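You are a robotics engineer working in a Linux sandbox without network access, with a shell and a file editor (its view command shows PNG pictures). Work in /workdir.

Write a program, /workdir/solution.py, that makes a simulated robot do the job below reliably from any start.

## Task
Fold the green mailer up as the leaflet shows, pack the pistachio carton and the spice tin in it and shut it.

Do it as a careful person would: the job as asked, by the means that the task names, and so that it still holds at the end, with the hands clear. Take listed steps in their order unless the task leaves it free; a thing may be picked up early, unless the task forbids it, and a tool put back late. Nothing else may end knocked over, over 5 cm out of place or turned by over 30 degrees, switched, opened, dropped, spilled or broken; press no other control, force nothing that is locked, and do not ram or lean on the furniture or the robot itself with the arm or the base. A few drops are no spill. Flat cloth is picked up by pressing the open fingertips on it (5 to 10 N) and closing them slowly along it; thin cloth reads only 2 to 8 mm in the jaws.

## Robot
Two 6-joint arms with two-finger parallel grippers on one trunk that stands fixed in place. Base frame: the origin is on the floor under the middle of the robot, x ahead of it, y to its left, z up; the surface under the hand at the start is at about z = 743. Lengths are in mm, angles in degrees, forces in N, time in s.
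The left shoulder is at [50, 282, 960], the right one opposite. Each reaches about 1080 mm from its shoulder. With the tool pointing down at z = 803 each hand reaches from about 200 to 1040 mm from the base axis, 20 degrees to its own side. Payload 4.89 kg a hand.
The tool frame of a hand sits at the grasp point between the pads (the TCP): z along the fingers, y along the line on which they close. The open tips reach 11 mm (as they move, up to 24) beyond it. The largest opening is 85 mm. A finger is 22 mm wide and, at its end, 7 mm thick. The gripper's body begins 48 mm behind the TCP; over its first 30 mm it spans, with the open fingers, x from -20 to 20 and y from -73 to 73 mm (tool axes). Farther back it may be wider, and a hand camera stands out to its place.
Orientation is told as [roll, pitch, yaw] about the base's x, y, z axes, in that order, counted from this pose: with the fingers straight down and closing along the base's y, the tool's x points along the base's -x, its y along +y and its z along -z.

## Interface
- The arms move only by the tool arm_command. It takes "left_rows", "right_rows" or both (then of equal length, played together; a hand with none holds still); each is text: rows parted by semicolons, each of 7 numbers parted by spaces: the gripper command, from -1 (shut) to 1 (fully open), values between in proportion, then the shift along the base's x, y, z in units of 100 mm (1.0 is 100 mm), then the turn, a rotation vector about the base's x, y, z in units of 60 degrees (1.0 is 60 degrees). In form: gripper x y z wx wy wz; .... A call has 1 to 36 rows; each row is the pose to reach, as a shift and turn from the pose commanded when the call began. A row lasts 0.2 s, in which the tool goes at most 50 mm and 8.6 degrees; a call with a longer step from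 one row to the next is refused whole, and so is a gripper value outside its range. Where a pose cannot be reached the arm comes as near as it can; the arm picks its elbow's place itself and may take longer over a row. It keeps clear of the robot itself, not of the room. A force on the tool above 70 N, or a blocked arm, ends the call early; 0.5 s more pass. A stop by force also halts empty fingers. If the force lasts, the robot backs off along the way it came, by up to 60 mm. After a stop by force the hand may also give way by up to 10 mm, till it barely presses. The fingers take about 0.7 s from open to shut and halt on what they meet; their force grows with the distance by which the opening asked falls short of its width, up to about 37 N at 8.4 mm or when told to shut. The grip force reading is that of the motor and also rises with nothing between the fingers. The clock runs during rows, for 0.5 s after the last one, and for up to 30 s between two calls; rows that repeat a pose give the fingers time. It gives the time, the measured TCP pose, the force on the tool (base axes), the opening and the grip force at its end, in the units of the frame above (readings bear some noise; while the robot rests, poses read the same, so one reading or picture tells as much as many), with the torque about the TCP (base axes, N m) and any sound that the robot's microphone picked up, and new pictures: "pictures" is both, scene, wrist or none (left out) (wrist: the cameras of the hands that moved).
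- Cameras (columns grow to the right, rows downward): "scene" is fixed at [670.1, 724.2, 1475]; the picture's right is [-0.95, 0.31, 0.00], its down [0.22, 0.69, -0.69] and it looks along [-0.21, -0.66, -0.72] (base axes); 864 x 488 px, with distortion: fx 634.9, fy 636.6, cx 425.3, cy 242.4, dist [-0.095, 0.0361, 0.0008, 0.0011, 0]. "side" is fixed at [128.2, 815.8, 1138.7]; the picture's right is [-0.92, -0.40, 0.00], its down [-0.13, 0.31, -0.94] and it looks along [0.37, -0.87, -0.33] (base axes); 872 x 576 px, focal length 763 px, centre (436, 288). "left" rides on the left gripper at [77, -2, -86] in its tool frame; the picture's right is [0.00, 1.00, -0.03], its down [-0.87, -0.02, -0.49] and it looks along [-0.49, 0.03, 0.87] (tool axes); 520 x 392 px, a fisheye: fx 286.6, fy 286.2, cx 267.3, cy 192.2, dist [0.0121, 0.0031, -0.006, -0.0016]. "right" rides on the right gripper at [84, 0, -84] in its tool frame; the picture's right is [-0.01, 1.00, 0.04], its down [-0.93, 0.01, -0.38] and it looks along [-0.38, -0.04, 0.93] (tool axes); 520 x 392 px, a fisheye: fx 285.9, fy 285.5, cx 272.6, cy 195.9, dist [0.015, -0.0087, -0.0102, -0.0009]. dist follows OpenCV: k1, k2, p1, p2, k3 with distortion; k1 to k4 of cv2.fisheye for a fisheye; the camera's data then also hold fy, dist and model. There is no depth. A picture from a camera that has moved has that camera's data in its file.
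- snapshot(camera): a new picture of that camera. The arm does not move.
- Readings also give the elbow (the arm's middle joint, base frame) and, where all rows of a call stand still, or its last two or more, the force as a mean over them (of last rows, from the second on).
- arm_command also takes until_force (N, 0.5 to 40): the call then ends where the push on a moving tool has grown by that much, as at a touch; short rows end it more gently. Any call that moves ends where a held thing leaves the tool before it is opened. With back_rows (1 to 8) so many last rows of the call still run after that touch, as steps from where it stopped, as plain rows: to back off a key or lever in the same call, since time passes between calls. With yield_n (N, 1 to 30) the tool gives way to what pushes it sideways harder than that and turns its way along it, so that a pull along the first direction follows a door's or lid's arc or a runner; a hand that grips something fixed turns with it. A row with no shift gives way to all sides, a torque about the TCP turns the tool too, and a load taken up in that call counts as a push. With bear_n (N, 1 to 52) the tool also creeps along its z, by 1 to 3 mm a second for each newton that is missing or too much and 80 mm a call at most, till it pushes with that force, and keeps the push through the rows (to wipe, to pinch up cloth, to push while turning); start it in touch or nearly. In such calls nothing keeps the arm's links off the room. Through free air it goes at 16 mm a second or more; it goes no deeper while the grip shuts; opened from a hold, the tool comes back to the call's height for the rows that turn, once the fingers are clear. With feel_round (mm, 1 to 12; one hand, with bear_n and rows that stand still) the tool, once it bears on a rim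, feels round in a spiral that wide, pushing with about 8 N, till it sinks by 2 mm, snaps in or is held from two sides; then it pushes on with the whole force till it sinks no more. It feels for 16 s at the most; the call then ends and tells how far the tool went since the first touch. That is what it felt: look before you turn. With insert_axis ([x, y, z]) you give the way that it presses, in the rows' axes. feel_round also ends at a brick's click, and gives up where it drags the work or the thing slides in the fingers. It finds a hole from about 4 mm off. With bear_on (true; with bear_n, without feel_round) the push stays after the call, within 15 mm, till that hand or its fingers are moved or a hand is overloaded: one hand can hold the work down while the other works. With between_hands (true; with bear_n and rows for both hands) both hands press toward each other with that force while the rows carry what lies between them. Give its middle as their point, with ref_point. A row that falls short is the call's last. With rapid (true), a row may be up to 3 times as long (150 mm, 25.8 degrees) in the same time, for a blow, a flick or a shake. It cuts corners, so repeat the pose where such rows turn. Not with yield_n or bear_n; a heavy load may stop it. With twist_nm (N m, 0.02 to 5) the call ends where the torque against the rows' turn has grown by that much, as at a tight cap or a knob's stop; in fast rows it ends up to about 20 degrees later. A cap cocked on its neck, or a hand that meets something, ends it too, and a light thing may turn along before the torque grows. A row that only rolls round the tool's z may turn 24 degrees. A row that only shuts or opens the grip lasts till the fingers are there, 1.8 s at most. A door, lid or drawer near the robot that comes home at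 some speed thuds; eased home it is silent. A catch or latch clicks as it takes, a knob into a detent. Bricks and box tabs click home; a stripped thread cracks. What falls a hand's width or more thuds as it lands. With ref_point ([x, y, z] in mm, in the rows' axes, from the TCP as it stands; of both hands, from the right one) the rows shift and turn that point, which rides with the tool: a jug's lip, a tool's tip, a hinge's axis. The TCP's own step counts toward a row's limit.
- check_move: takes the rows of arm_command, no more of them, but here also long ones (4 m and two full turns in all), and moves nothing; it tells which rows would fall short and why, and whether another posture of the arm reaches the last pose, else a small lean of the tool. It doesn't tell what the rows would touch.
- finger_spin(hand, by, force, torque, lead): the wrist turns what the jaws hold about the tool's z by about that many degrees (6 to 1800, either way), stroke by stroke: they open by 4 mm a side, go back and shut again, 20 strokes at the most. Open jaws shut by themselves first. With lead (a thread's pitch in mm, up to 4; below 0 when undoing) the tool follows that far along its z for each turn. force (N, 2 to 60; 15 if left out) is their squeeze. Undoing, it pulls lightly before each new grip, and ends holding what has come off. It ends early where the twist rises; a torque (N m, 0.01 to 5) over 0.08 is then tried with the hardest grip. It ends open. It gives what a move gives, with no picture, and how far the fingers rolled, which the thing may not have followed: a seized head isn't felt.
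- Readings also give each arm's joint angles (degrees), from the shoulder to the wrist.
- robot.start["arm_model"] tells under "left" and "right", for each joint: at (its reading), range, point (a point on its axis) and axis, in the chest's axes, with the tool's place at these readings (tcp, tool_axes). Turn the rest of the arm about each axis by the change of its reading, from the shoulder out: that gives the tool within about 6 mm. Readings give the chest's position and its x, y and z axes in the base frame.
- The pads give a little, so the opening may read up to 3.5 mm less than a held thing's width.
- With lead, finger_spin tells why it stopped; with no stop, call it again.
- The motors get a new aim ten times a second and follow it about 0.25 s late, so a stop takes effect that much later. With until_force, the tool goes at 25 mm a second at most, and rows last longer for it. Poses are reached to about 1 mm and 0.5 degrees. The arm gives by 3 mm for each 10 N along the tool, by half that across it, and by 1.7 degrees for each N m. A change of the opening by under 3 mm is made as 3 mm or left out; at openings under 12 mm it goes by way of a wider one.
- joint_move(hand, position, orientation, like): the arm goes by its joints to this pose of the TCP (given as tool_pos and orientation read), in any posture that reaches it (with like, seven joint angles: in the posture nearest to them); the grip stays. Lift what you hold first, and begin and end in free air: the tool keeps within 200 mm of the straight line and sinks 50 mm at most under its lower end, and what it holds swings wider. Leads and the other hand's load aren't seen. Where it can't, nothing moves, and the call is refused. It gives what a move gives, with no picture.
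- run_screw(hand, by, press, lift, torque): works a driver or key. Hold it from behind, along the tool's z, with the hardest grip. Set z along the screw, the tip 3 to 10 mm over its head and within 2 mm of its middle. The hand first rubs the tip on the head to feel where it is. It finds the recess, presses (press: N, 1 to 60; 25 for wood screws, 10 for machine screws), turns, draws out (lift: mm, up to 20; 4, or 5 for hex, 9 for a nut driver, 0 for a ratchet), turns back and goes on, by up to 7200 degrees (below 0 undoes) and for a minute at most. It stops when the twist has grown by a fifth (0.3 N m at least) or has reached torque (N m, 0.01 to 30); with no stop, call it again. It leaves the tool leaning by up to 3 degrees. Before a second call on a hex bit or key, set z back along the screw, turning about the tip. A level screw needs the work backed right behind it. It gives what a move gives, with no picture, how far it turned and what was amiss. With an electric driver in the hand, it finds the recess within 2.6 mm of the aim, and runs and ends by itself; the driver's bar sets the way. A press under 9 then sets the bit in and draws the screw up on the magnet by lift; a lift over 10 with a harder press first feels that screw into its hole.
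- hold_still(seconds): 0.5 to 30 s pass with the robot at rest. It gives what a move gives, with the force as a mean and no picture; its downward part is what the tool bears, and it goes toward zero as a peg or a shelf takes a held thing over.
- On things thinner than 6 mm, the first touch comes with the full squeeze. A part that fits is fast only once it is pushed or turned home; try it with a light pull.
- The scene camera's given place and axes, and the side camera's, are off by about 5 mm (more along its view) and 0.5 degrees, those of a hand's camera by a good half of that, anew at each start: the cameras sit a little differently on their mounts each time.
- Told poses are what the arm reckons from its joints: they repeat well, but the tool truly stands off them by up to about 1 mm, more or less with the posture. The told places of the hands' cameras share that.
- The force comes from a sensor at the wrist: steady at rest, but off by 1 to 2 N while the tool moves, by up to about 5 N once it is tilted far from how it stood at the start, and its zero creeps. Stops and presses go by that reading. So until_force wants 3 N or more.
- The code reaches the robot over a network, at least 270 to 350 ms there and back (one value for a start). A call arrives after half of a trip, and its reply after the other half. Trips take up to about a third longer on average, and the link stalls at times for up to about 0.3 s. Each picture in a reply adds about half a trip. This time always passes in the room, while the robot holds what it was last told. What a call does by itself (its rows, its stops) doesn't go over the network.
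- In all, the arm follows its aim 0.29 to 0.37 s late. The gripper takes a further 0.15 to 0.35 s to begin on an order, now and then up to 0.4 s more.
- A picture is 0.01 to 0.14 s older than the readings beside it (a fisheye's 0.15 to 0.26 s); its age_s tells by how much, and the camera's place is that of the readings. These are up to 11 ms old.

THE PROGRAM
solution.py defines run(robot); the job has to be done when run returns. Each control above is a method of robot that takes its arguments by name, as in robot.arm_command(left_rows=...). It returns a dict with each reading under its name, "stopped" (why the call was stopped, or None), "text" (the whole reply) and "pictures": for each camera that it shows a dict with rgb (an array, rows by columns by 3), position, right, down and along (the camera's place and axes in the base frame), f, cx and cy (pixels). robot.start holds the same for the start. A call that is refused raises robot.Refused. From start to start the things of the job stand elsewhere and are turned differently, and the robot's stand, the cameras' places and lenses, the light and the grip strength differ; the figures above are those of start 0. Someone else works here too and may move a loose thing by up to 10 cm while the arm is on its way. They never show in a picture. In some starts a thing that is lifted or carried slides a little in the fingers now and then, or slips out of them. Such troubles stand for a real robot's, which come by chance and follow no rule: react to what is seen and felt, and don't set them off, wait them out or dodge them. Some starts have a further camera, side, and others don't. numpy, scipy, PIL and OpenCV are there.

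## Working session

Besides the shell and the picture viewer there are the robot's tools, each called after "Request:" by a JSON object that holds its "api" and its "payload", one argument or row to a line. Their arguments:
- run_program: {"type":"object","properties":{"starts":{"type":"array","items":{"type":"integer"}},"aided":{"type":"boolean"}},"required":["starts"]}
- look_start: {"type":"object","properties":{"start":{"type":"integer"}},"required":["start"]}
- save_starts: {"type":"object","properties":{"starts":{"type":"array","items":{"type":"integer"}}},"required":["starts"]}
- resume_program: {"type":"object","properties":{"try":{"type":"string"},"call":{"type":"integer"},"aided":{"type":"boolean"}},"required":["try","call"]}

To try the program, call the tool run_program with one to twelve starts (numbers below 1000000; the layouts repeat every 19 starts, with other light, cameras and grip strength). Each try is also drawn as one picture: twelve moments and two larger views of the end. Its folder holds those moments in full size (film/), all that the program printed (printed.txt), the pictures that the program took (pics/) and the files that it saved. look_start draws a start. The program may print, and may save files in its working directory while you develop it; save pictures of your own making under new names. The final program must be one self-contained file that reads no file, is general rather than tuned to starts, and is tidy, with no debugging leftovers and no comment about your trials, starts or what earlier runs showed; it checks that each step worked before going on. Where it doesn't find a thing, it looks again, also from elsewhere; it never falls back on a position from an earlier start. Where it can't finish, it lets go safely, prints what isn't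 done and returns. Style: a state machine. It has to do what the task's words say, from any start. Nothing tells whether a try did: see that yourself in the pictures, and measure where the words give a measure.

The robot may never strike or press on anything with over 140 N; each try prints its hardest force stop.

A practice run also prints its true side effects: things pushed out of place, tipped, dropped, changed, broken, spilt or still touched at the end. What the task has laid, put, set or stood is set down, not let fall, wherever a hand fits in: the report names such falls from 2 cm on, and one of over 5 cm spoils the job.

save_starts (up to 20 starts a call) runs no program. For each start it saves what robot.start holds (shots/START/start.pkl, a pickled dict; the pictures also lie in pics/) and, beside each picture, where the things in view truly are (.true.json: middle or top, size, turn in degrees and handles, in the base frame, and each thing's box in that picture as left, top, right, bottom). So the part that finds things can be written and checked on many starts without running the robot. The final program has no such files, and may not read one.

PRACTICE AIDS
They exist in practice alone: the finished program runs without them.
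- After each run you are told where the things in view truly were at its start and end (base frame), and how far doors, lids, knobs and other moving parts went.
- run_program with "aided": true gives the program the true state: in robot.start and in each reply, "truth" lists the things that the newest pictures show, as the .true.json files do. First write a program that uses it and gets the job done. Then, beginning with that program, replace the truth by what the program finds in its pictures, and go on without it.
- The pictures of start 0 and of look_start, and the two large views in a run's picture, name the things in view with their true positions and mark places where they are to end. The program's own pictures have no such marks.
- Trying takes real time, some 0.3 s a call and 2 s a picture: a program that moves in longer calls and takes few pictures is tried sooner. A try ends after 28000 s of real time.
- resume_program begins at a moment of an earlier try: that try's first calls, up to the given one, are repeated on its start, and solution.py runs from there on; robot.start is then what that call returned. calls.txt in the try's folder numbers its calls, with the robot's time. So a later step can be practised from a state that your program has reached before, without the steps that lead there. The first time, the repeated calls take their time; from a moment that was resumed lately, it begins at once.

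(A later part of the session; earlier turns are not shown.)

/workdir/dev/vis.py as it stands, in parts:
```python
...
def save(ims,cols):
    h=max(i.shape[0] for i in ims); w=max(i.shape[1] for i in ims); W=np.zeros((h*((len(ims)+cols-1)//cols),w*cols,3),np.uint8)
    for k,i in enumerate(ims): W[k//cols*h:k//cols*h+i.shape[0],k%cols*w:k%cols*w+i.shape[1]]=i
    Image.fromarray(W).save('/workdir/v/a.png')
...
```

View /workdir/runs/059_start506/film.png

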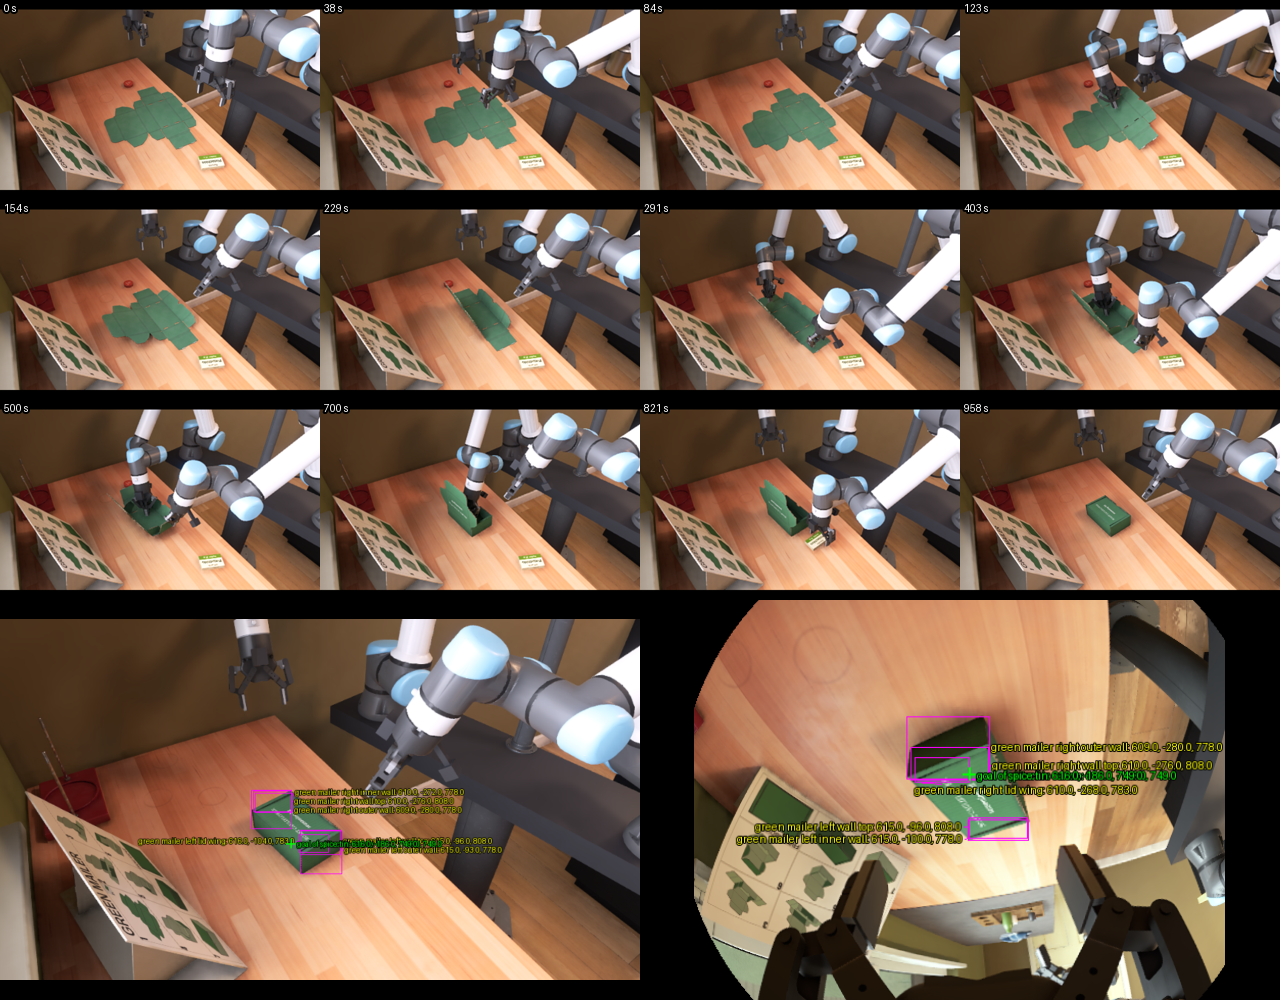

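Request:
{"api": "run_program", "payload": {
  "starts": [510,511,512,513,514,515,516,517,518]
}}

```text
start 510: the program ran to its end; ended at 1006 s after 442 calls; force stops 0; side effects: none; picture: runs/060_start510/film.png
truly, at the start (base frame, mm): green mailer middle [526.0, -151.0, 750.0], turned -119.0 degrees; pistachio carton middle [536.0, 160.0, 757.0], turned -110.0 degrees; green mailer inside top [530.0, -152.0, 752.0], turned -119.0 degrees; spice tin middle [481.0, -437.0, 757.0], turned -83.0 degrees; green mailer left inner wall middle [618.0, 17.0, 750.0], turned to 0.0 degrees (shut 90.0, open 0.0); green mailer left front ear middle [507.0, -9.0, 750.0], turned to -0.0 degrees (shut 90.0, open 0.0); green mailer left wall top middle [602.0, -12.0, 750.0], turned to 0.0 degrees (shut 90.0, open 0.0); green mailer left outer wall middle [586.0, -42.0, 750.0], turned to -0.0 degrees (shut 90.0, open 0.0); green mailer left back ear middle [657.0, -91.0, 750.0], turned to 0.0 degrees (shut 90.0, open 0.0); green mailer front wall middle [450.0, -109.0, 750.0], turned to 0.0 degrees (shut 90.0, open 0.0); green mailer right lid wing middle [627.0, -326.0, 750.0], turned to 0.0 degrees (shut 90.0, open 0.0); green mailer right back ear middle [546.0, -293.0, 750.0], turned to 0.0 degrees (shut 90.0, open 0.0); green mailer back wall middle [603.0, -193.0, 750.0], turned to -0.0 degrees (shut 90.0, open 0.0); green mailer left lid wing middle [728.0, -143.0, 750.0], turned to 0.0 degrees (shut 90.0, open 0.0); green mailer right inner wall middle [434.0, -318.0, 750.0], turned to 0.0 degrees (shut 90.0, open 0.0); green mailer right wall top middle [450.0, -289.0, 750.0], turned to 0.0 degrees (shut 90.0, open 0.0)
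truly, at the end (base frame, mm): green mailer middle [616.0, -178.0, 750.0], turned -92.0 degrees; pistachio carton middle [620.0, -162.0, 760.0], turned -3.0 degrees; green mailer inside top [620.0, -178.0, 752.0], turned -92.0 degrees; spice tin middle [632.0, -225.0, 760.0], turned -23.0 degrees; green mailer left wall top middle [619.0, -88.0, 811.0], turned to 92.1 degrees (shut 90.0, open 0.0); green mailer right wall top middle [612.0, -268.0, 811.0], turned to 92.7 degrees (shut 90.0, open 0.0); green mailer left front ear middle [588.0, -86.0, 780.0], turned to 89.5 degrees (shut 90.0, open 0.0); green mailer right front ear middle [580.0, -267.0, 780.0], turned to 89.5 degrees (shut 90.0, open 0.0); green mailer left lid wing middle [620.0, -96.0, 786.0], turned to 89.0 degrees (shut 90.0, open 0.0); green mailer left outer wall middle [620.0, -84.0, 781.0], turned to 89.6 degrees (shut 90.0, open 0.0); green mailer right lid wing middle [613.0, -260.0, 786.0], turned to 89.0 degrees (shut 90.0, open 0.0); green mailer right outer wall middle [612.0, -271.0, 781.0], turned to 89.6 degrees (shut 90.0, open 0.0); green mailer left inner wall middle [619.0, -92.0, 781.0], turned to 87.3 degrees (shut 90.0, open 0.0); green mailer right inner wall middle [612.0, -264.0, 781.0], turned to 86.6 degrees (shut 90.0, open 0.0); green mailer left back ear middle [650.0, -89.0, 779.0], turned to 89.5 degrees (shut 90.0, open 0.0); green mailer right back ear middle [643.0, -269.0, 779.0], turned to 89.5 degrees (shut 90.0, open 0.0)
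truly, parts that move: green mailer left inner wall turns from 90 (shut) to 0 (open) degrees: 0 at the start, 0 to 109.6 on the way, 87.3 at the end; green mailer left front ear turns from 90 (shut) to 0 (open) degrees: -0 at the start, -3.3 to 144.6 on the way, 89.5 at the end; green mailer left wall top turns from 90 (shut) to 0 (open) degrees: 0 at the start, -0.1 to 93.3 on the way, 92.1 at the end; green mailer left outer wall turns from 90 (shut) to 0 (open) degrees: -0 at the start, -0 to 92.6 on the way, 89.6 at the end; green mailer left back ear turns from 90 (shut) to 0 (open) degrees: 0 at the start, -1.3 to 138.9 on the way, 89.5 at the end; green mailer front wall turns from 90 (shut) to 0 (open) degrees: 0 at the start, 0 to 138.7 on the way, 89.2 at the end; green mailer right lid wing turns from 90 (shut) to 0 (open) degrees: 0 at the start, -0.5 to 95.3 on the way, 89 at the end; green mailer right back ear turns from 90 (shut) to 0 (open) degrees: 0 at the start, -1.3 to 136.6 on the way, 89.5 at the end
square blank: a finger came down on something
The mailer is folded, packed and shut.

start 511: the program ran to its end; ended at 930 s after 402 calls; force stops 0; side effects: none; picture: runs/060_start511/film.png
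truly, at the start (base frame, mm): green mailer middle [474.0, -129.0, 735.0], turned -111.0 degrees; pistachio carton middle [567.0, 176.0, 741.0], turned 74.0 degrees; green mailer inside top [478.0, -130.0, 736.0], turned -111.0 degrees; spice tin middle [457.0, -425.0, 742.0], turned -116.0 degrees; green mailer left inner wall middle [544.0, 49.0, 735.0], turned to 0.0 degrees (shut 90.0, open 0.0); green mailer left wall top middle [532.0, 18.0, 735.0], turned to 0.0 degrees (shut 90.0, open 0.0); green mailer left outer wall middle [519.0, -13.0, 735.0], turned to -0.0 degrees (shut 90.0, open 0.0); green mailer left front ear middle [436.0, 10.0, 735.0], turned to -0.0 degrees (shut 90.0, open 0.0); green mailer left back ear middle [596.0, -53.0, 735.0], turned to 0.0 degrees (shut 90.0, open 0.0); green mailer left lid wing middle [673.0, -95.0, 735.0], turned to 0.0 degrees (shut 90.0, open 0.0); green mailer front wall middle [393.0, -97.0, 735.0], turned to 0.0 degrees (shut 90.0, open 0.0); green mailer back wall middle [555.0, -160.0, 735.0], turned to -0.0 degrees (shut 90.0, open 0.0); green mailer right lid wing middle [597.0, -289.0, 735.0], turned to 0.0 degrees (shut 90.0, open 0.0); green mailer right back ear middle [512.0, -267.0, 735.0], turned to 0.0 degrees (shut 90.0, open 0.0); green mailer lid middle [635.0, -192.0, 735.0], turned to -0.0 degrees (shut 90.0, open 0.0); green mailer right inner wall middle [404.0, -307.0, 735.0], turned to 0.0 degrees (shut 90.0, open 0.0)
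truly, at the end (base frame, mm): green mailer middle [617.0, -157.0, 735.0], turned -93.0 degrees; pistachio carton middle [619.0, -141.0, 744.0], turned 177.0 degrees; green mailer inside top [621.0, -157.0, 736.0], turned -93.0 degrees; spice tin middle [633.0, -204.0, 745.0], turned -96.0 degrees; green mailer left wall top middle [621.0, -67.0, 796.0], turned to 92.2 degrees (shut 90.0, open 0.0); green mailer right wall top middle [612.0, -247.0, 796.0], turned to 92.4 degrees (shut 90.0, open 0.0); green mailer left front ear middle [589.0, -65.0, 764.0], turned to 89.5 degrees (shut 90.0, open 0.0); green mailer right front ear middle [580.0, -246.0, 764.0], turned to 89.5 degrees (shut 90.0, open 0.0); green mailer left lid wing middle [621.0, -75.0, 771.0], turned to 89.0 degrees (shut 90.0, open 0.0); green mailer left outer wall middle [621.0, -64.0, 765.0], turned to 89.6 degrees (shut 90.0, open 0.0); green mailer right lid wing middle [613.0, -239.0, 771.0], turned to 89.0 degrees (shut 90.0, open 0.0); green mailer right outer wall middle [612.0, -251.0, 765.0], turned to 89.6 degrees (shut 90.0, open 0.0); green mailer left inner wall middle [621.0, -71.0, 765.0], turned to 87.1 degrees (shut 90.0, open 0.0); green mailer right inner wall middle [612.0, -243.0, 765.0], turned to 86.9 degrees (shut 90.0, open 0.0); green mailer left back ear middle [652.0, -69.0, 763.0], turned to 89.5 degrees (shut 90.0, open 0.0); green mailer right back ear middle [643.0, -249.0, 763.0], turned to 89.5 degrees (shut 90.0, open 0.0)
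truly, parts that move: green mailer left inner wall turns from 90 (shut) to 0 (open) degrees: 0 at the start, 0 to 111.4 on the way, 87.1 at the end; green mailer left wall top turns from 90 (shut) to 0 (open) degrees: 0 at the start, -0.1 to 93.3 on the way, 92.2 at the end; green mailer left outer wall turns from 90 (shut) to 0 (open) degrees: -0 at the start, -0 to 92.1 on the way, 89.6 at the end; green mailer left front ear turns from 90 (shut) to 0 (open) degrees: -0 at the start, -4 to 141.4 on the way, 89.5 at the end; green mailer left back ear turns from 90 (shut) to 0 (open) degrees: 0 at the start, -1.2 to 137.1 on the way, 89.5 at the end; green mailer left lid wing turns from 90 (shut) to 0 (open) degrees: 0 at the start, 0 to 93.8 on the way, 89 at the end; green mailer front wall turns from 90 (shut) to 0 (open) degrees: 0 at the start, 0 to 139.3 on the way, 89.2 at the end; green mailer back wall turns from 90 (shut) to 0 (open) degrees: -0 at the start, -0 to 135.3 on the way, 91.3 at the end
The mailer is folded, packed and shut.

start 512: the program ran to its end; ended at 944 s after 442 calls; force stops 0; side effects: none; picture: runs/060_start512/film.png
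truly, at the start (base frame, mm): green mailer middle [559.0, -179.0, 750.0], turned -49.0 degrees; pistachio carton middle [595.0, 188.0, 757.0], turned -132.0 degrees; green mailer inside top [562.0, -176.0, 751.0], turned -49.0 degrees; spice tin middle [558.0, -390.0, 757.0], turned -99.0 degrees; green mailer left lid wing middle [622.0, 13.0, 750.0], turned to 0.0 degrees (shut 90.0, open 0.0); green mailer tuck flap middle [752.0, -13.0, 750.0], turned to -0.0 degrees (shut 90.0, open 0.0); green mailer left back ear middle [549.0, -36.0, 750.0], turned to 0.0 degrees (shut 90.0, open 0.0); green mailer lid middle [690.0, -66.0, 750.0], turned to -0.0 degrees (shut 90.0, open 0.0); green mailer right front ear middle [570.0, -322.0, 750.0], turned to -0.0 degrees (shut 90.0, open 0.0); green mailer back wall middle [625.0, -122.0, 750.0], turned to -0.0 degrees (shut 90.0, open 0.0); green mailer right inner wall middle [684.0, -324.0, 750.0], turned to 0.0 degrees (shut 90.0, open 0.0); green mailer right wall top middle [663.0, -298.0, 750.0], turned to 0.0 degrees (shut 90.0, open 0.0); green mailer right outer wall middle [640.0, -273.0, 750.0], turned to -0.0 degrees (shut 90.0, open 0.0); green mailer left outer wall middle [478.0, -85.0, 750.0], turned to -0.0 degrees (shut 90.0, open 0.0); green mailer left wall top middle [456.0, -60.0, 750.0], turned to 0.0 degrees (shut 90.0, open 0.0); green mailer left inner wall middle [434.0, -34.0, 750.0], turned to 0.0 degrees (shut 90.0, open 0.0)
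truly, at the end (base frame, mm): green mailer middle [614.0, -120.0, 750.0], turned -89.0 degrees; pistachio carton middle [614.0, -103.0, 760.0], turned 1.0 degrees; green mailer inside top [618.0, -120.0, 751.0], turned -89.0 degrees; spice tin middle [635.0, -165.0, 760.0], turned -88.0 degrees; green mailer left wall top middle [613.0, -30.0, 811.0], turned to 92.6 degrees (shut 90.0, open 0.0); green mailer right wall top middle [616.0, -210.0, 811.0], turned to 92.2 degrees (shut 90.0, open 0.0); green mailer right front ear middle [584.0, -211.0, 779.0], turned to 89.5 degrees (shut 90.0, open 0.0); green mailer left front ear middle [581.0, -31.0, 779.0], turned to 89.5 degrees (shut 90.0, open 0.0); green mailer left lid wing middle [613.0, -38.0, 786.0], turned to 89.0 degrees (shut 90.0, open 0.0); green mailer right lid wing middle [616.0, -203.0, 786.0], turned to 89.0 degrees (shut 90.0, open 0.0); green mailer left outer wall middle [612.0, -27.0, 780.0], turned to 89.6 degrees (shut 90.0, open 0.0); green mailer right outer wall middle [616.0, -214.0, 780.0], turned to 89.6 degrees (shut 90.0, open 0.0); green mailer left inner wall middle [613.0, -34.0, 780.0], turned to 86.7 degrees (shut 90.0, open 0.0); green mailer right inner wall middle [616.0, -207.0, 780.0], turned to 87.1 degrees (shut 90.0, open 0.0); green mailer left back ear middle [643.0, -30.0, 778.0], turned to 89.5 degrees (shut 90.0, open 0.0); green mailer right back ear middle [647.0, -210.0, 778.0], turned to 89.5 degrees (shut 90.0, open 0.0)
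truly, parts that move: green mailer left lid wing turns from 90 (shut) to 0 (open) degrees: 0 at the start, -0.4 to 93.6 on the way, 89 at the end; green mailer tuck flap turns from 90 (shut) to 0 (open) degrees: -0 at the start, -0 to 120.5 on the way, 88.3 at the end; green mailer left back ear turns from 90 (shut) to 0 (open) degrees: 0 at the start, -1.3 to 137.6 on the way, 89.5 at the end; green mailer lid turns from 90 (shut) to 0 (open) degrees: -0 at the start, -1.7 to 91.3 on the way, 91.2 at the end; green mailer right front ear turns from 90 (shut) to 0 (open) degrees: -0 at the start, -3.1 to 141.4 on the way, 89.5 at the end; green mailer back wall turns from 90 (shut) to 0 (open) degrees: -0 at the start, -0 to 135.4 on the way, 91.3 at the end; green mailer right inner wall turns from 90 (shut) to 0 (open) degrees: 0 at the start, 0 to 110.3 on the way, 87.1 at the end; green mailer right wall top turns from 90 (shut) to 0 (open) degrees: 0 at the start, -0.2 to 93.4 on the way, 92.2 at the end
The mailer is folded, packed and shut.

start 513: the program ran to its end; ended at 998 s after 441 calls; force stops 0; side effects: none; picture: runs/060_start513/film.png
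truly, at the start (base frame, mm): green mailer middle [509.0, 5.0, 745.0], turned -52.0 degrees; pistachio carton middle [470.0, 335.0, 752.0], turned -117.0 degrees; green mailer inside top [512.0, 7.0, 746.0], turned -52.0 degrees; spice tin middle [479.0, -304.0, 751.0], turned -77.0 degrees; green mailer left lid wing middle [580.0, 194.0, 745.0], turned to 0.0 degrees (shut 90.0, open 0.0); green mailer tuck flap middle [708.0, 163.0, 745.0], turned to -0.0 degrees (shut 90.0, open 0.0); green mailer lid middle [644.0, 112.0, 745.0], turned to -0.0 degrees (shut 90.0, open 0.0); green mailer left back ear middle [505.0, 148.0, 745.0], turned to 0.0 degrees (shut 90.0, open 0.0); green mailer right front ear middle [514.0, -138.0, 745.0], turned to -0.0 degrees (shut 90.0, open 0.0); green mailer right inner wall middle [628.0, -145.0, 745.0], turned to 0.0 degrees (shut 90.0, open 0.0); green mailer right wall top middle [607.0, -119.0, 745.0], turned to 0.0 degrees (shut 90.0, open 0.0); green mailer right outer wall middle [586.0, -92.0, 745.0], turned to -0.0 degrees (shut 90.0, open 0.0); green mailer back wall middle [578.0, 59.0, 745.0], turned to -0.0 degrees (shut 90.0, open 0.0); green mailer right lid wing middle [710.0, 31.0, 745.0], turned to 0.0 degrees (shut 90.0, open 0.0); green mailer left inner wall middle [390.0, 154.0, 745.0], turned to 0.0 degrees (shut 90.0, open 0.0); green mailer left wall top middle [411.0, 128.0, 745.0], turned to 0.0 degrees (shut 90.0, open 0.0)
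truly, at the end (base frame, mm): green mailer middle [619.0, 1.0, 745.0], turned -91.0 degrees; pistachio carton middle [620.0, 18.0, 755.0], turned -1.0 degrees; green mailer inside top [623.0, 1.0, 746.0], turned -91.0 degrees; spice tin middle [638.0, -48.0, 754.0], turned -39.0 degrees; green mailer left wall top middle [621.0, 91.0, 806.0], turned to 92.1 degrees (shut 90.0, open 0.0); green mailer right wall top middle [617.0, -89.0, 806.0], turned to 91.8 degrees (shut 90.0, open 0.0); green mailer left front ear middle [589.0, 92.0, 774.0], turned to 89.5 degrees (shut 90.0, open 0.0); green mailer right front ear middle [585.0, -88.0, 774.0], turned to 89.5 degrees (shut 90.0, open 0.0); green mailer left lid wing middle [621.0, 83.0, 781.0], turned to 89.0 degrees (shut 90.0, open 0.0); green mailer left outer wall middle [621.0, 95.0, 776.0], turned to 89.6 degrees (shut 90.0, open 0.0); green mailer right lid wing middle [618.0, -81.0, 781.0], turned to 89.0 degrees (shut 90.0, open 0.0); green mailer right outer wall middle [617.0, -92.0, 776.0], turned to 89.5 degrees (shut 90.0, open 0.0); green mailer left inner wall middle [620.0, 87.0, 776.0], turned to 87.2 degrees (shut 90.0, open 0.0); green mailer right inner wall middle [617.0, -85.0, 776.0], turned to 87.5 degrees (shut 90.0, open 0.0); green mailer left back ear middle [651.0, 91.0, 774.0], turned to 89.5 degrees (shut 90.0, open 0.0); green mailer right back ear middle [648.0, -90.0, 774.0], turned to 89.5 degrees (shut 90.0, open 0.0)
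truly, parts that move: green mailer left lid wing turns from 90 (shut) to 0 (open) degrees: 0 at the start, -0.2 to 94 on the way, 89 at the end; green mailer tuck flap turns from 90 (shut) to 0 (open) degrees: -0 at the start, -0 to 120 on the way, 88.3 at the end; green mailer lid turns from 90 (shut) to 0 (open) degrees: -0 at the start, -1.5 to 91.3 on the way, 91.2 at the end; green mailer left back ear turns from 90 (shut) to 0 (open) degrees: 0 at the start, -1.1 to 137.1 on the way, 89.5 at the end; green mailer right front ear turns from 90 (shut) to 0 (open) degrees: -0 at the start, -3.3 to 141.6 on the way, 89.5 at the end; green mailer right inner wall turns from 90 (shut) to 0 (open) degrees: 0 at the start, 0 to 110.3 on the way, 87.5 at the end; green mailer right wall top turns from 90 (shut) to 0 (open) degrees: 0 at the start, -0.2 to 93.1 on the way, 91.8 at the end; green mailer right outer wall turns from 90 (shut) to 0 (open) degrees: -0 at the start, -0.1 to 90.5 on the way, 89.5 at the end
pack carton: the thing slipped out of the jaws
The mailer is folded, packed and shut.

start 514: the program ran to its end; ended at 871 s after 403 calls; force stops 0; side effects: none; picture: runs/060_start514/film.png
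truly, at the start (base frame, mm): green mailer middle [484.0, 28.0, 751.0], turned -85.0 degrees; pistachio carton middle [472.0, 373.0, 759.0], turned 35.0 degrees; green mailer inside top [488.0, 28.0, 753.0], turned -85.0 degrees; spice tin middle [543.0, -266.0, 758.0], turned -43.0 degrees; green mailer right back ear middle [578.0, -80.0, 751.0], turned to 0.0 degrees (shut 90.0, open 0.0); green mailer right inner wall middle [499.0, -163.0, 751.0], turned to 0.0 degrees (shut 90.0, open 0.0); green mailer right lid wing middle [665.0, -63.0, 751.0], turned to 0.0 degrees (shut 90.0, open 0.0); green mailer right wall top middle [496.0, -130.0, 751.0], turned to 0.0 degrees (shut 90.0, open 0.0); green mailer right outer wall middle [494.0, -96.0, 751.0], turned to -0.0 degrees (shut 90.0, open 0.0); green mailer left lid wing middle [648.0, 145.0, 751.0], turned to 0.0 degrees (shut 90.0, open 0.0); green mailer lid middle [656.0, 41.0, 751.0], turned to -0.0 degrees (shut 90.0, open 0.0); green mailer back wall middle [571.0, 35.0, 751.0], turned to -0.0 degrees (shut 90.0, open 0.0); green mailer right front ear middle [408.0, -94.0, 751.0], turned to -0.0 degrees (shut 90.0, open 0.0); green mailer left back ear middle [560.0, 149.0, 751.0], turned to 0.0 degrees (shut 90.0, open 0.0); mailer leaflet middle [883.0, 101.0, 882.0], turned -78.0 degrees; green mailer tuck flap middle [737.0, 48.0, 751.0], turned to -0.0 degrees (shut 90.0, open 0.0)
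truly, at the end (base frame, mm): green mailer middle [587.0, 50.0, 751.0], turned -80.0 degrees; pistachio carton middle [586.0, 67.0, 762.0], turned 10.0 degrees; green mailer inside top [591.0, 51.0, 753.0], turned -80.0 degrees; spice tin middle [614.0, 0.0, 761.0], turned -6.0 degrees; green mailer left wall top middle [571.0, 139.0, 812.0], turned to 92.6 degrees (shut 90.0, open 0.0); green mailer right wall top middle [602.0, -39.0, 812.0], turned to 92.3 degrees (shut 90.0, open 0.0); green mailer left front ear middle [540.0, 133.0, 781.0], turned to 89.5 degrees (shut 90.0, open 0.0); green mailer right front ear middle [571.0, -44.0, 781.0], turned to 89.5 degrees (shut 90.0, open 0.0); green mailer left lid wing middle [573.0, 131.0, 787.0], turned to 89.0 degrees (shut 90.0, open 0.0); green mailer left outer wall middle [571.0, 142.0, 782.0], turned to 89.6 degrees (shut 90.0, open 0.0); green mailer right lid wing middle [602.0, -31.0, 787.0], turned to 89.0 degrees (shut 90.0, open 0.0); green mailer right outer wall middle [603.0, -42.0, 782.0], turned to 89.6 degrees (shut 90.0, open 0.0); green mailer left inner wall middle [572.0, 135.0, 782.0], turned to 86.7 degrees (shut 90.0, open 0.0); green mailer right inner wall middle [602.0, -35.0, 782.0], turned to 87.1 degrees (shut 90.0, open 0.0); green mailer left back ear middle [602.0, 144.0, 780.0], turned to 89.5 degrees (shut 90.0, open 0.0); green mailer right back ear middle [633.0, -33.0, 780.0], turned to 89.5 degrees (shut 90.0, open 0.0)
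truly, parts that move: green mailer right back ear turns from 90 (shut) to 0 (open) degrees: 0 at the start, -1.2 to 137.7 on the way, 89.5 at the end; green mailer right inner wall turns from 90 (shut) to 0 (open) degrees: 0 at the start, 0 to 113.9 on the way, 87.1 at the end; green mailer right lid wing turns from 90 (shut) to 0 (open) degrees: 0 at the start, -0.2 to 94 on the way, 89 at the end; green mailer right wall top turns from 90 (shut) to 0 (open) degrees: 0 at the start, -0.2 to 93.5 on the way, 92.3 at the end; green mailer right outer wall turns from 90 (shut) to 0 (open) degrees: -0 at the start, -0.2 to 90.5 on the way, 89.6 at the end; green mailer left lid wing turns from 90 (shut) to 0 (open) degrees: 0 at the start, 0 to 92.9 on the way, 89 at the end; green mailer lid turns from 90 (shut) to 0 (open) degrees: -0 at the start, -1.5 to 91.2 on the way, 91.2 at the end; green mailer back wall turns from 90 (shut) to 0 (open) degrees: -0 at the start, -0 to 135.3 on the way, 91.3 at the end
The mailer is folded, packed and shut.

start 515: the program ran to its end; ended at 937 s after 422 calls; force stops 0; side effects: none; picture: runs/060_start515/film.png
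truly, at the start (base frame, mm): green mailer middle [521.0, 105.0, 741.0], turned -39.0 degrees; pistachio carton middle [415.0, 455.0, 748.0], turned 116.0 degrees; green mailer inside top [524.0, 109.0, 742.0], turned -39.0 degrees; spice tin middle [490.0, -196.0, 748.0], turned -97.0 degrees; green mailer right inner wall middle [671.0, -14.0, 741.0], turned to 0.0 degrees (shut 90.0, open 0.0); green mailer right front ear middle [558.0, -33.0, 741.0], turned to -0.0 degrees (shut 90.0, open 0.0); green mailer right wall top middle [645.0, 7.0, 741.0], turned to 0.0 degrees (shut 90.0, open 0.0); green mailer right outer wall middle [618.0, 28.0, 741.0], turned to -0.0 degrees (shut 90.0, open 0.0); green mailer left lid wing middle [548.0, 306.0, 741.0], turned to 0.0 degrees (shut 90.0, open 0.0); green mailer tuck flap middle [680.0, 304.0, 741.0], turned to -0.0 degrees (shut 90.0, open 0.0); green mailer right back ear middle [665.0, 100.0, 741.0], turned to 0.0 degrees (shut 90.0, open 0.0); green mailer front wall middle [467.0, 38.0, 741.0], turned to 0.0 degrees (shut 90.0, open 0.0); green mailer lid middle [629.0, 240.0, 741.0], turned to -0.0 degrees (shut 90.0, open 0.0); green mailer left back ear middle [485.0, 244.0, 741.0], turned to 0.0 degrees (shut 90.0, open 0.0); green mailer back wall middle [576.0, 173.0, 741.0], turned to -0.0 degrees (shut 90.0, open 0.0); green mailer right lid wing middle [711.0, 175.0, 741.0], turned to 0.0 degrees (shut 90.0, open 0.0)
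truly, at the end (base frame, mm): green mailer middle [597.0, 140.0, 741.0], turned -82.0 degrees; pistachio carton middle [595.0, 156.0, 751.0], turned -174.0 degrees; green mailer inside top [600.0, 140.0, 742.0], turned -82.0 degrees; spice tin middle [626.0, 93.0, 751.0], turned -49.0 degrees; green mailer left wall top middle [584.0, 229.0, 801.0], turned to 92.4 degrees (shut 90.0, open 0.0); green mailer right wall top middle [609.0, 50.0, 802.0], turned to 92.0 degrees (shut 90.0, open 0.0); green mailer left front ear middle [553.0, 225.0, 770.0], turned to 89.5 degrees (shut 90.0, open 0.0); green mailer right front ear middle [577.0, 46.0, 770.0], turned to 89.5 degrees (shut 90.0, open 0.0); green mailer left lid wing middle [586.0, 221.0, 777.0], turned to 89.0 degrees (shut 90.0, open 0.0); green mailer left outer wall middle [584.0, 232.0, 771.0], turned to 89.6 degrees (shut 90.0, open 0.0); green mailer right lid wing middle [608.0, 58.0, 777.0], turned to 89.0 degrees (shut 90.0, open 0.0); green mailer right outer wall middle [609.0, 47.0, 771.0], turned to 89.6 degrees (shut 90.0, open 0.0); green mailer left inner wall middle [585.0, 225.0, 771.0], turned to 87.0 degrees (shut 90.0, open 0.0); green mailer right inner wall middle [608.0, 54.0, 771.0], turned to 87.3 degrees (shut 90.0, open 0.0); green mailer left back ear middle [615.0, 233.0, 769.0], turned to 89.5 degrees (shut 90.0, open 0.0); green mailer right back ear middle [639.0, 54.0, 769.0], turned to 89.5 degrees (shut 90.0, open 0.0)
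truly, parts that move: green mailer right inner wall turns from 90 (shut) to 0 (open) degrees: 0 at the start, 0 to 112.9 on the way, 87.3 at the end; green mailer right front ear turns from 90 (shut) to 0 (open) degrees: -0 at the start, -3.4 to 140.5 on the way, 89.5 at the end; green mailer right wall top turns from 90 (shut) to 0 (open) degrees: 0 at the start, -0.2 to 93.2 on the way, 92 at the end; green mailer right outer wall turns from 90 (shut) to 0 (open) degrees: -0 at the start, -0.1 to 90.5 on the way, 89.6 at the end; green mailer left lid wing turns from 90 (shut) to 0 (open) degrees: 0 at the start, 0 to 93.9 on the way, 89 at the end; green mailer tuck flap turns from 90 (shut) to 0 (open) degrees: -0 at the start, -0 to 121.4 on the way, 88.4 at the end; green mailer right back ear turns from 90 (shut) to 0 (open) degrees: 0 at the start, -1.4 to 138.8 on the way, 89.5 at the end; green mailer front wall turns from 90 (shut) to 0 (open) degrees: 0 at the start, 0 to 138.8 on the way, 89.2 at the end
The mailer is folded, packed and shut.

start 516: the program ran to its end; ended at 1004 s after 458 calls; force stops 0; side effects: none; picture: runs/060_start516/film.png
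truly, at the start (base frame, mm): green mailer middle [470.0, -15.0, 749.0], turned -61.0 degrees; pistachio carton middle [495.0, 254.0, 756.0], turned -83.0 degrees; green mailer inside top [473.0, -13.0, 750.0], turned -61.0 degrees; spice tin middle [428.0, -380.0, 756.0], turned -80.0 degrees; green mailer left lid wing middle [571.0, 159.0, 749.0], turned to 0.0 degrees (shut 90.0, open 0.0); green mailer tuck flap middle [693.0, 107.0, 749.0], turned to -0.0 degrees (shut 90.0, open 0.0); green mailer lid middle [621.0, 67.0, 749.0], turned to -0.0 degrees (shut 90.0, open 0.0); green mailer left back ear middle [490.0, 127.0, 749.0], turned to 0.0 degrees (shut 90.0, open 0.0); mailer leaflet middle [858.0, -174.0, 880.0], turned -104.0 degrees; green mailer back wall middle [546.0, 27.0, 749.0], turned to -0.0 degrees (shut 90.0, open 0.0); green mailer right inner wall middle [561.0, -183.0, 749.0], turned to 0.0 degrees (shut 90.0, open 0.0); green mailer right lid wing middle [672.0, -24.0, 749.0], turned to 0.0 degrees (shut 90.0, open 0.0); green mailer right wall top middle [545.0, -154.0, 749.0], turned to 0.0 degrees (shut 90.0, open 0.0); green mailer left wall top middle [394.0, 123.0, 749.0], turned to 0.0 degrees (shut 90.0, open 0.0); green mailer left outer wall middle [410.0, 94.0, 749.0], turned to -0.0 degrees (shut 90.0, open 0.0); green mailer left inner wall middle [378.0, 152.0, 749.0], turned to 0.0 degrees (shut 90.0, open 0.0)
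truly, at the end (base frame, mm): green mailer middle [587.0, -25.0, 749.0], turned -93.0 degrees; pistachio carton middle [591.0, -8.0, 759.0], turned -3.0 degrees; green mailer inside top [591.0, -25.0, 750.0], turned -93.0 degrees; spice tin middle [603.0, -78.0, 759.0], turned -23.0 degrees; green mailer left wall top middle [592.0, 65.0, 810.0], turned to 92.6 degrees (shut 90.0, open 0.0); green mailer right wall top middle [582.0, -115.0, 810.0], turned to 92.7 degrees (shut 90.0, open 0.0); green mailer left front ear middle [560.0, 67.0, 778.0], turned to 89.5 degrees (shut 90.0, open 0.0); green mailer right front ear middle [551.0, -113.0, 778.0], turned to 89.5 degrees (shut 90.0, open 0.0); green mailer left lid wing middle [592.0, 58.0, 785.0], turned to 89.0 degrees (shut 90.0, open 0.0); green mailer left outer wall middle [592.0, 69.0, 779.0], turned to 89.6 degrees (shut 90.0, open 0.0); green mailer right lid wing middle [583.0, -107.0, 785.0], turned to 89.0 degrees (shut 90.0, open 0.0); green mailer right outer wall middle [582.0, -118.0, 779.0], turned to 89.6 degrees (shut 90.0, open 0.0); green mailer left inner wall middle [592.0, 62.0, 779.0], turned to 86.7 degrees (shut 90.0, open 0.0); green mailer right inner wall middle [583.0, -111.0, 779.0], turned to 86.7 degrees (shut 90.0, open 0.0); green mailer left back ear middle [623.0, 64.0, 777.0], turned to 89.5 degrees (shut 90.0, open 0.0); green mailer right back ear middle [613.0, -116.0, 777.0], turned to 89.5 degrees (shut 90.0, open 0.0)
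truly, parts that move: green mailer left lid wing turns from 90 (shut) to 0 (open) degrees: 0 at the start, -0.1 to 93.3 on the way, 89 at the end; green mailer tuck flap turns from 90 (shut) to 0 (open) degrees: -0 at the start, -0 to 119.4 on the way, 88.3 at the end; green mailer lid turns from 90 (shut) to 0 (open) degrees: -0 at the start, -1.8 to 91.3 on the way, 91.2 at the end; green mailer left back ear turns from 90 (shut) to 0 (open) degrees: 0 at the start, -1.1 to 139 on the way, 89.5 at the end; green mailer back wall turns from 90 (shut) to 0 (open) degrees: -0 at the start, -0 to 135.2 on the way, 91.3 at the end; green mailer right inner wall turns from 90 (shut) to 0 (open) degrees: 0 at the start, 0 to 111.1 on the way, 86.7 at the end; green mailer right lid wing turns from 90 (shut) to 0 (open) degrees: 0 at the start, -0.1 to 94.3 on the way, 89 at the end; green mailer right wall top turns from 90 (shut) to 0 (open) degrees: 0 at the start, -0.2 to 93.9 on the way, 92.7 at the end
The mailer is folded, packed and shut.

start 517: the program ran to its end; ended at 888 s after 421 calls; force stops 0; side effects: none; picture: runs/060_start517/film.png
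truly, at the start (base frame, mm): green mailer middle [524.0, -68.0, 743.0], turned -113.0 degrees; pistachio carton middle [527.0, 345.0, 750.0], turned 158.0 degrees; green mailer inside top [527.0, -69.0, 745.0], turned -113.0 degrees; spice tin middle [580.0, -314.0, 751.0], turned -94.0 degrees; green mailer right inner wall middle [449.0, -243.0, 743.0], turned to 0.0 degrees (shut 90.0, open 0.0); green mailer right wall top middle [462.0, -213.0, 743.0], turned to 0.0 degrees (shut 90.0, open 0.0); green mailer right outer wall middle [475.0, -182.0, 743.0], turned to -0.0 degrees (shut 90.0, open 0.0); green mailer right back ear middle [557.0, -207.0, 743.0], turned to 0.0 degrees (shut 90.0, open 0.0); green mailer right front ear middle [400.0, -140.0, 743.0], turned to -0.0 degrees (shut 90.0, open 0.0); green mailer right lid wing middle [642.0, -232.0, 743.0], turned to 0.0 degrees (shut 90.0, open 0.0); green mailer back wall middle [604.0, -102.0, 743.0], turned to -0.0 degrees (shut 90.0, open 0.0); green mailer lid middle [682.0, -135.0, 743.0], turned to -0.0 degrees (shut 90.0, open 0.0); green mailer front wall middle [444.0, -34.0, 743.0], turned to 0.0 degrees (shut 90.0, open 0.0); green mailer left inner wall middle [599.0, 108.0, 743.0], turned to 0.0 degrees (shut 90.0, open 0.0); green mailer left wall top middle [586.0, 78.0, 743.0], turned to 0.0 degrees (shut 90.0, open 0.0); green mailer tuck flap middle [757.0, -167.0, 743.0], turned to -0.0 degrees (shut 90.0, open 0.0)
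truly, at the end (base frame, mm): green mailer middle [618.0, -3.0, 743.0], turned -88.0 degrees; pistachio carton middle [617.0, 14.0, 753.0], turned -178.0 degrees; green mailer inside top [622.0, -3.0, 745.0], turned -88.0 degrees; spice tin middle [637.0, -50.0, 754.0], turned -57.0 degrees; green mailer left wall top middle [615.0, 87.0, 804.0], turned to 92.1 degrees (shut 90.0, open 0.0); green mailer right wall top middle [620.0, -94.0, 804.0], turned to 91.9 degrees (shut 90.0, open 0.0); green mailer left front ear middle [583.0, 86.0, 773.0], turned to 89.5 degrees (shut 90.0, open 0.0); green mailer right front ear middle [588.0, -94.0, 773.0], turned to 89.5 degrees (shut 90.0, open 0.0); green mailer left lid wing middle [616.0, 79.0, 779.0], turned to 89.0 degrees (shut 90.0, open 0.0); green mailer left outer wall middle [615.0, 90.0, 774.0], turned to 89.6 degrees (shut 90.0, open 0.0); green mailer right lid wing middle [621.0, -86.0, 779.0], turned to 89.0 degrees (shut 90.0, open 0.0); green mailer right outer wall middle [620.0, -97.0, 774.0], turned to 89.5 degrees (shut 90.0, open 0.0); green mailer left inner wall middle [615.0, 83.0, 774.0], turned to 87.2 degrees (shut 90.0, open 0.0); green mailer right inner wall middle [620.0, -90.0, 774.0], turned to 87.4 degrees (shut 90.0, open 0.0); green mailer left back ear middle [646.0, 88.0, 772.0], turned to 89.5 degrees (shut 90.0, open 0.0); green mailer right back ear middle [651.0, -93.0, 772.0], turned to 89.5 degrees (shut 90.0, open 0.0)
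truly, parts that move: green mailer right inner wall turns from 90 (shut) to 0 (open) degrees: 0 at the start, 0 to 119.4 on the way, 87.4 at the end; green mailer right wall top turns from 90 (shut) to 0 (open) degrees: 0 at the start, -0.2 to 93.1 on the way, 91.9 at the end; green mailer right outer wall turns from 90 (shut) to 0 (open) degrees: -0 at the start, -0.1 to 90.5 on the way, 89.5 at the end; green mailer right back ear turns from 90 (shut) to 0 (open) degrees: 0 at the start, -1.1 to 138.2 on the way, 89.5 at the end; green mailer right front ear turns from 90 (shut) to 0 (open) degrees: -0 at the start, -2.7 to 139.8 on the way, 89.5 at the end; green mailer right lid wing turns from 90 (shut) to 0 (open) degrees: 0 at the start, -0.2 to 94.9 on the way, 89 at the end; green mailer back wall turns from 90 (shut) to 0 (open) degrees: -0 at the start, -0 to 135.1 on the way, 91.3 at the end; green mailer lid turns from 90 (shut) to 0 (open) degrees: -0 at the start, -1.5 to 91.3 on the way, 91.3 at the end
The mailer is folded, packed and shut.

start 518: the program ran to its end; ended at 946 s after 433 calls; force stops 0; side effects: none; picture: runs/060_start518/film.png
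truly, at the start (base frame, mm): green mailer middle [651.0, -68.0, 738.0], turned -60.0 degrees; pistachio carton middle [579.0, 325.0, 745.0], turned -102.0 degrees; green mailer inside top [655.0, -66.0, 739.0], turned -60.0 degrees; spice tin middle [668.0, -313.0, 745.0], turned -85.0 degrees; green mailer left inner wall middle [555.0, 97.0, 738.0], turned to 0.0 degrees (shut 90.0, open 0.0); green mailer left wall top middle [572.0, 68.0, 738.0], turned to 0.0 degrees (shut 90.0, open 0.0); green mailer left back ear middle [667.0, 74.0, 738.0], turned to 0.0 degrees (shut 90.0, open 0.0); green mailer right front ear middle [635.0, -211.0, 738.0], turned to -0.0 degrees (shut 90.0, open 0.0); green mailer left outer wall middle [589.0, 39.0, 738.0], turned to -0.0 degrees (shut 90.0, open 0.0); green mailer left lid wing middle [748.0, 109.0, 738.0], turned to 0.0 degrees (shut 90.0, open 0.0); green mailer right wall top middle [730.0, -205.0, 738.0], turned to 0.0 degrees (shut 90.0, open 0.0); green mailer right inner wall middle [747.0, -234.0, 738.0], turned to 0.0 degrees (shut 90.0, open 0.0); green mailer right outer wall middle [713.0, -176.0, 738.0], turned to -0.0 degrees (shut 90.0, open 0.0); green mailer front wall middle [576.0, -112.0, 738.0], turned to 0.0 degrees (shut 90.0, open 0.0); green mailer left front ear middle [519.0, -12.0, 738.0], turned to -0.0 degrees (shut 90.0, open 0.0); green mailer right back ear middle [783.0, -125.0, 738.0], turned to 0.0 degrees (shut 90.0, open 0.0)
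truly, at the end (base frame, mm): green mailer middle [624.0, -9.0, 738.0], turned -82.0 degrees; pistachio carton middle [624.0, 8.0, 748.0], turned 8.0 degrees; green mailer inside top [628.0, -8.0, 739.0], turned -82.0 degrees; spice tin middle [652.0, -55.0, 748.0], turned -47.0 degrees; green mailer left wall top middle [611.0, 81.0, 799.0], turned to 91.9 degrees (shut 90.0, open 0.0); green mailer right wall top middle [636.0, -98.0, 799.0], turned to 92.5 degrees (shut 90.0, open 0.0); green mailer left front ear middle [579.0, 76.0, 767.0], turned to 89.5 degrees (shut 90.0, open 0.0); green mailer right front ear middle [605.0, -102.0, 767.0], turned to 89.5 degrees (shut 90.0, open 0.0); green mailer left lid wing middle [613.0, 73.0, 774.0], turned to 89.0 degrees (shut 90.0, open 0.0); green mailer right lid wing middle [636.0, -90.0, 774.0], turned to 89.0 degrees (shut 90.0, open 0.0); green mailer left outer wall middle [610.0, 84.0, 769.0], turned to 89.6 degrees (shut 90.0, open 0.0); green mailer right outer wall middle [637.0, -101.0, 769.0], turned to 89.6 degrees (shut 90.0, open 0.0); green mailer left inner wall middle [611.0, 77.0, 769.0], turned to 87.4 degrees (shut 90.0, open 0.0); green mailer right inner wall middle [636.0, -94.0, 769.0], turned to 86.8 degrees (shut 90.0, open 0.0); green mailer right back ear middle [667.0, -93.0, 767.0], turned to 89.5 degrees (shut 90.0, open 0.0); green mailer left back ear middle [642.0, 85.0, 767.0], turned to 89.5 degrees (shut 90.0, open 0.0)
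truly, parts that move: green mailer left inner wall turns from 90 (shut) to 0 (open) degrees: 0 at the start, 0 to 111.6 on the way, 87.4 at the end; green mailer left wall top turns from 90 (shut) to 0 (open) degrees: 0 at the start, -0.2 to 93.1 on the way, 91.9 at the end; green mailer left back ear turns from 90 (shut) to 0 (open) degrees: 0 at the start, -1.1 to 138.9 on the way, 89.5 at the end; green mailer right front ear turns from 90 (shut) to 0 (open) degrees: -0 at the start, -3 to 141.3 on the way, 89.5 at the end; green mailer left outer wall turns from 90 (shut) to 0 (open) degrees: -0 at the start, -0 to 92 on the way, 89.6 at the end; green mailer left lid wing turns from 90 (shut) to 0 (open) degrees: 0 at the start, 0 to 94.6 on the way, 89 at the end; green mailer right wall top turns from 90 (shut) to 0 (open) degrees: 0 at the start, -0.2 to 93.7 on the way, 92.5 at the end; green mailer right inner wall turns from 90 (shut) to 0 (open) degrees: 0 at the start, 0 to 110.9 on the way, 86.8 at the end
The mailer is folded, packed and shut.
```

```bash
cd /workdir && python - <<'E'
from PIL import Image, ImageDraw
W=Image.new('RGB',(3*480,3*300))
for i,s in enumerate(range(510,519)):
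    im=Image.open(f'runs/060_start{s}/film.png').convert('RGB')
    w,h=im.size
    c=im.crop((0,int(h*.6),w//2,h)).resize((480,300))
    ImageDraw.Draw(c).text((4,2),str(s),fill='white')
    W.paste(c,((i%3)*480,(i//3)*300))
W.save('/tmp/ends060.png')
E
cmp solution.py final_059.py && echo same; cat runs/060_start51*/printed.txt
```

```text
same
square blank: a finger came down on something
The mailer is folded, packed and shut.
The mailer is folded, packed and shut.
The mailer is folded, packed and shut.
pack carton: the thing slipped out of the jaws
The mailer is folded, packed and shut.
The mailer is folded, packed and shut.
The mailer is folded, packed and shut.
The mailer is folded, packed and shut.
The mailer is folded, packed and shut.
The mailer is folded, packed and shut.
```

View /tmp/ends060.png

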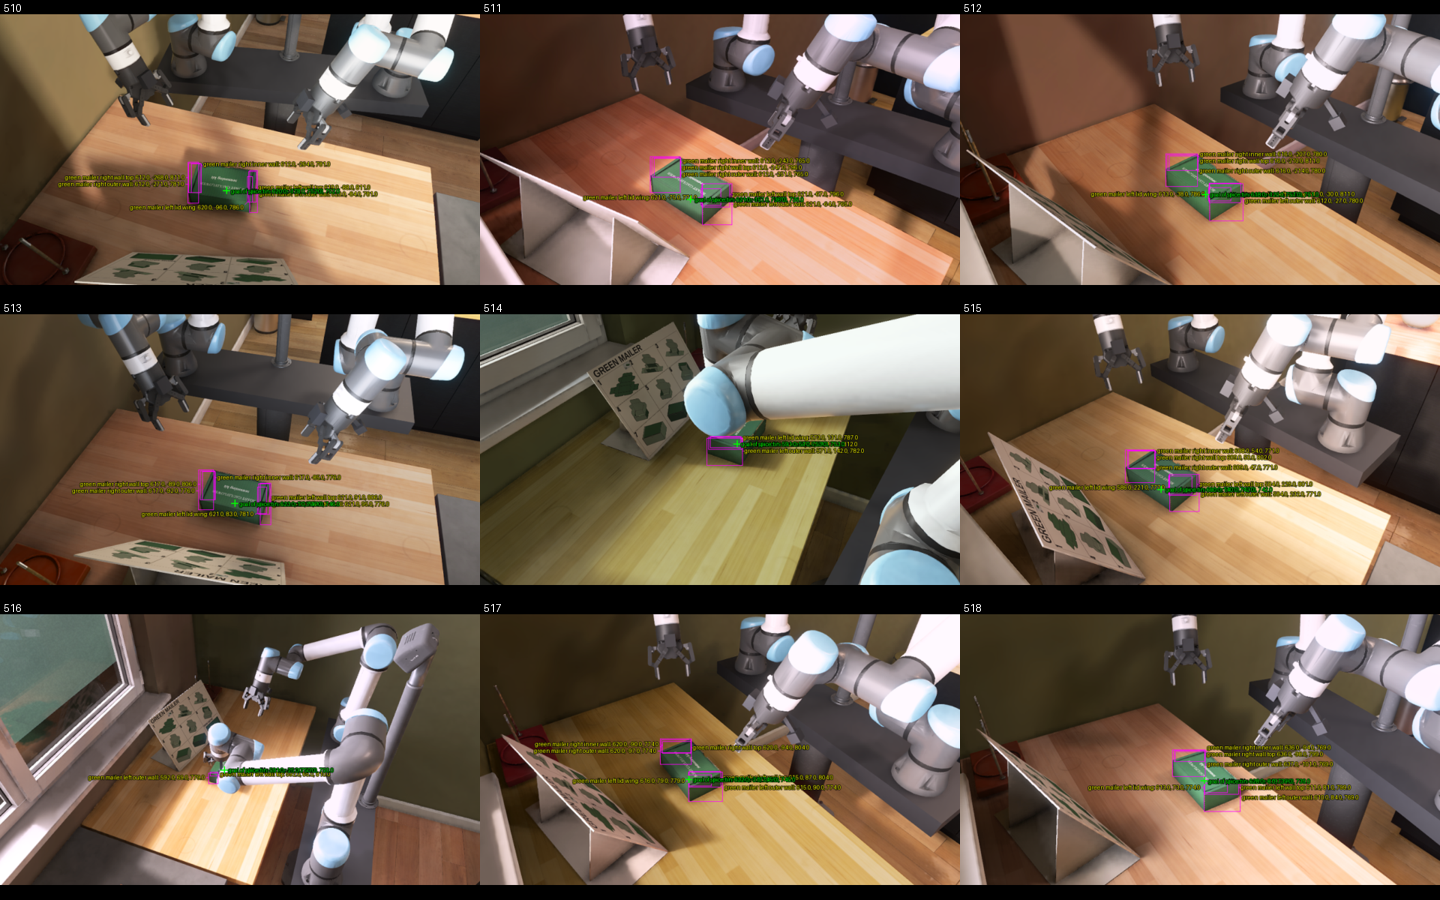

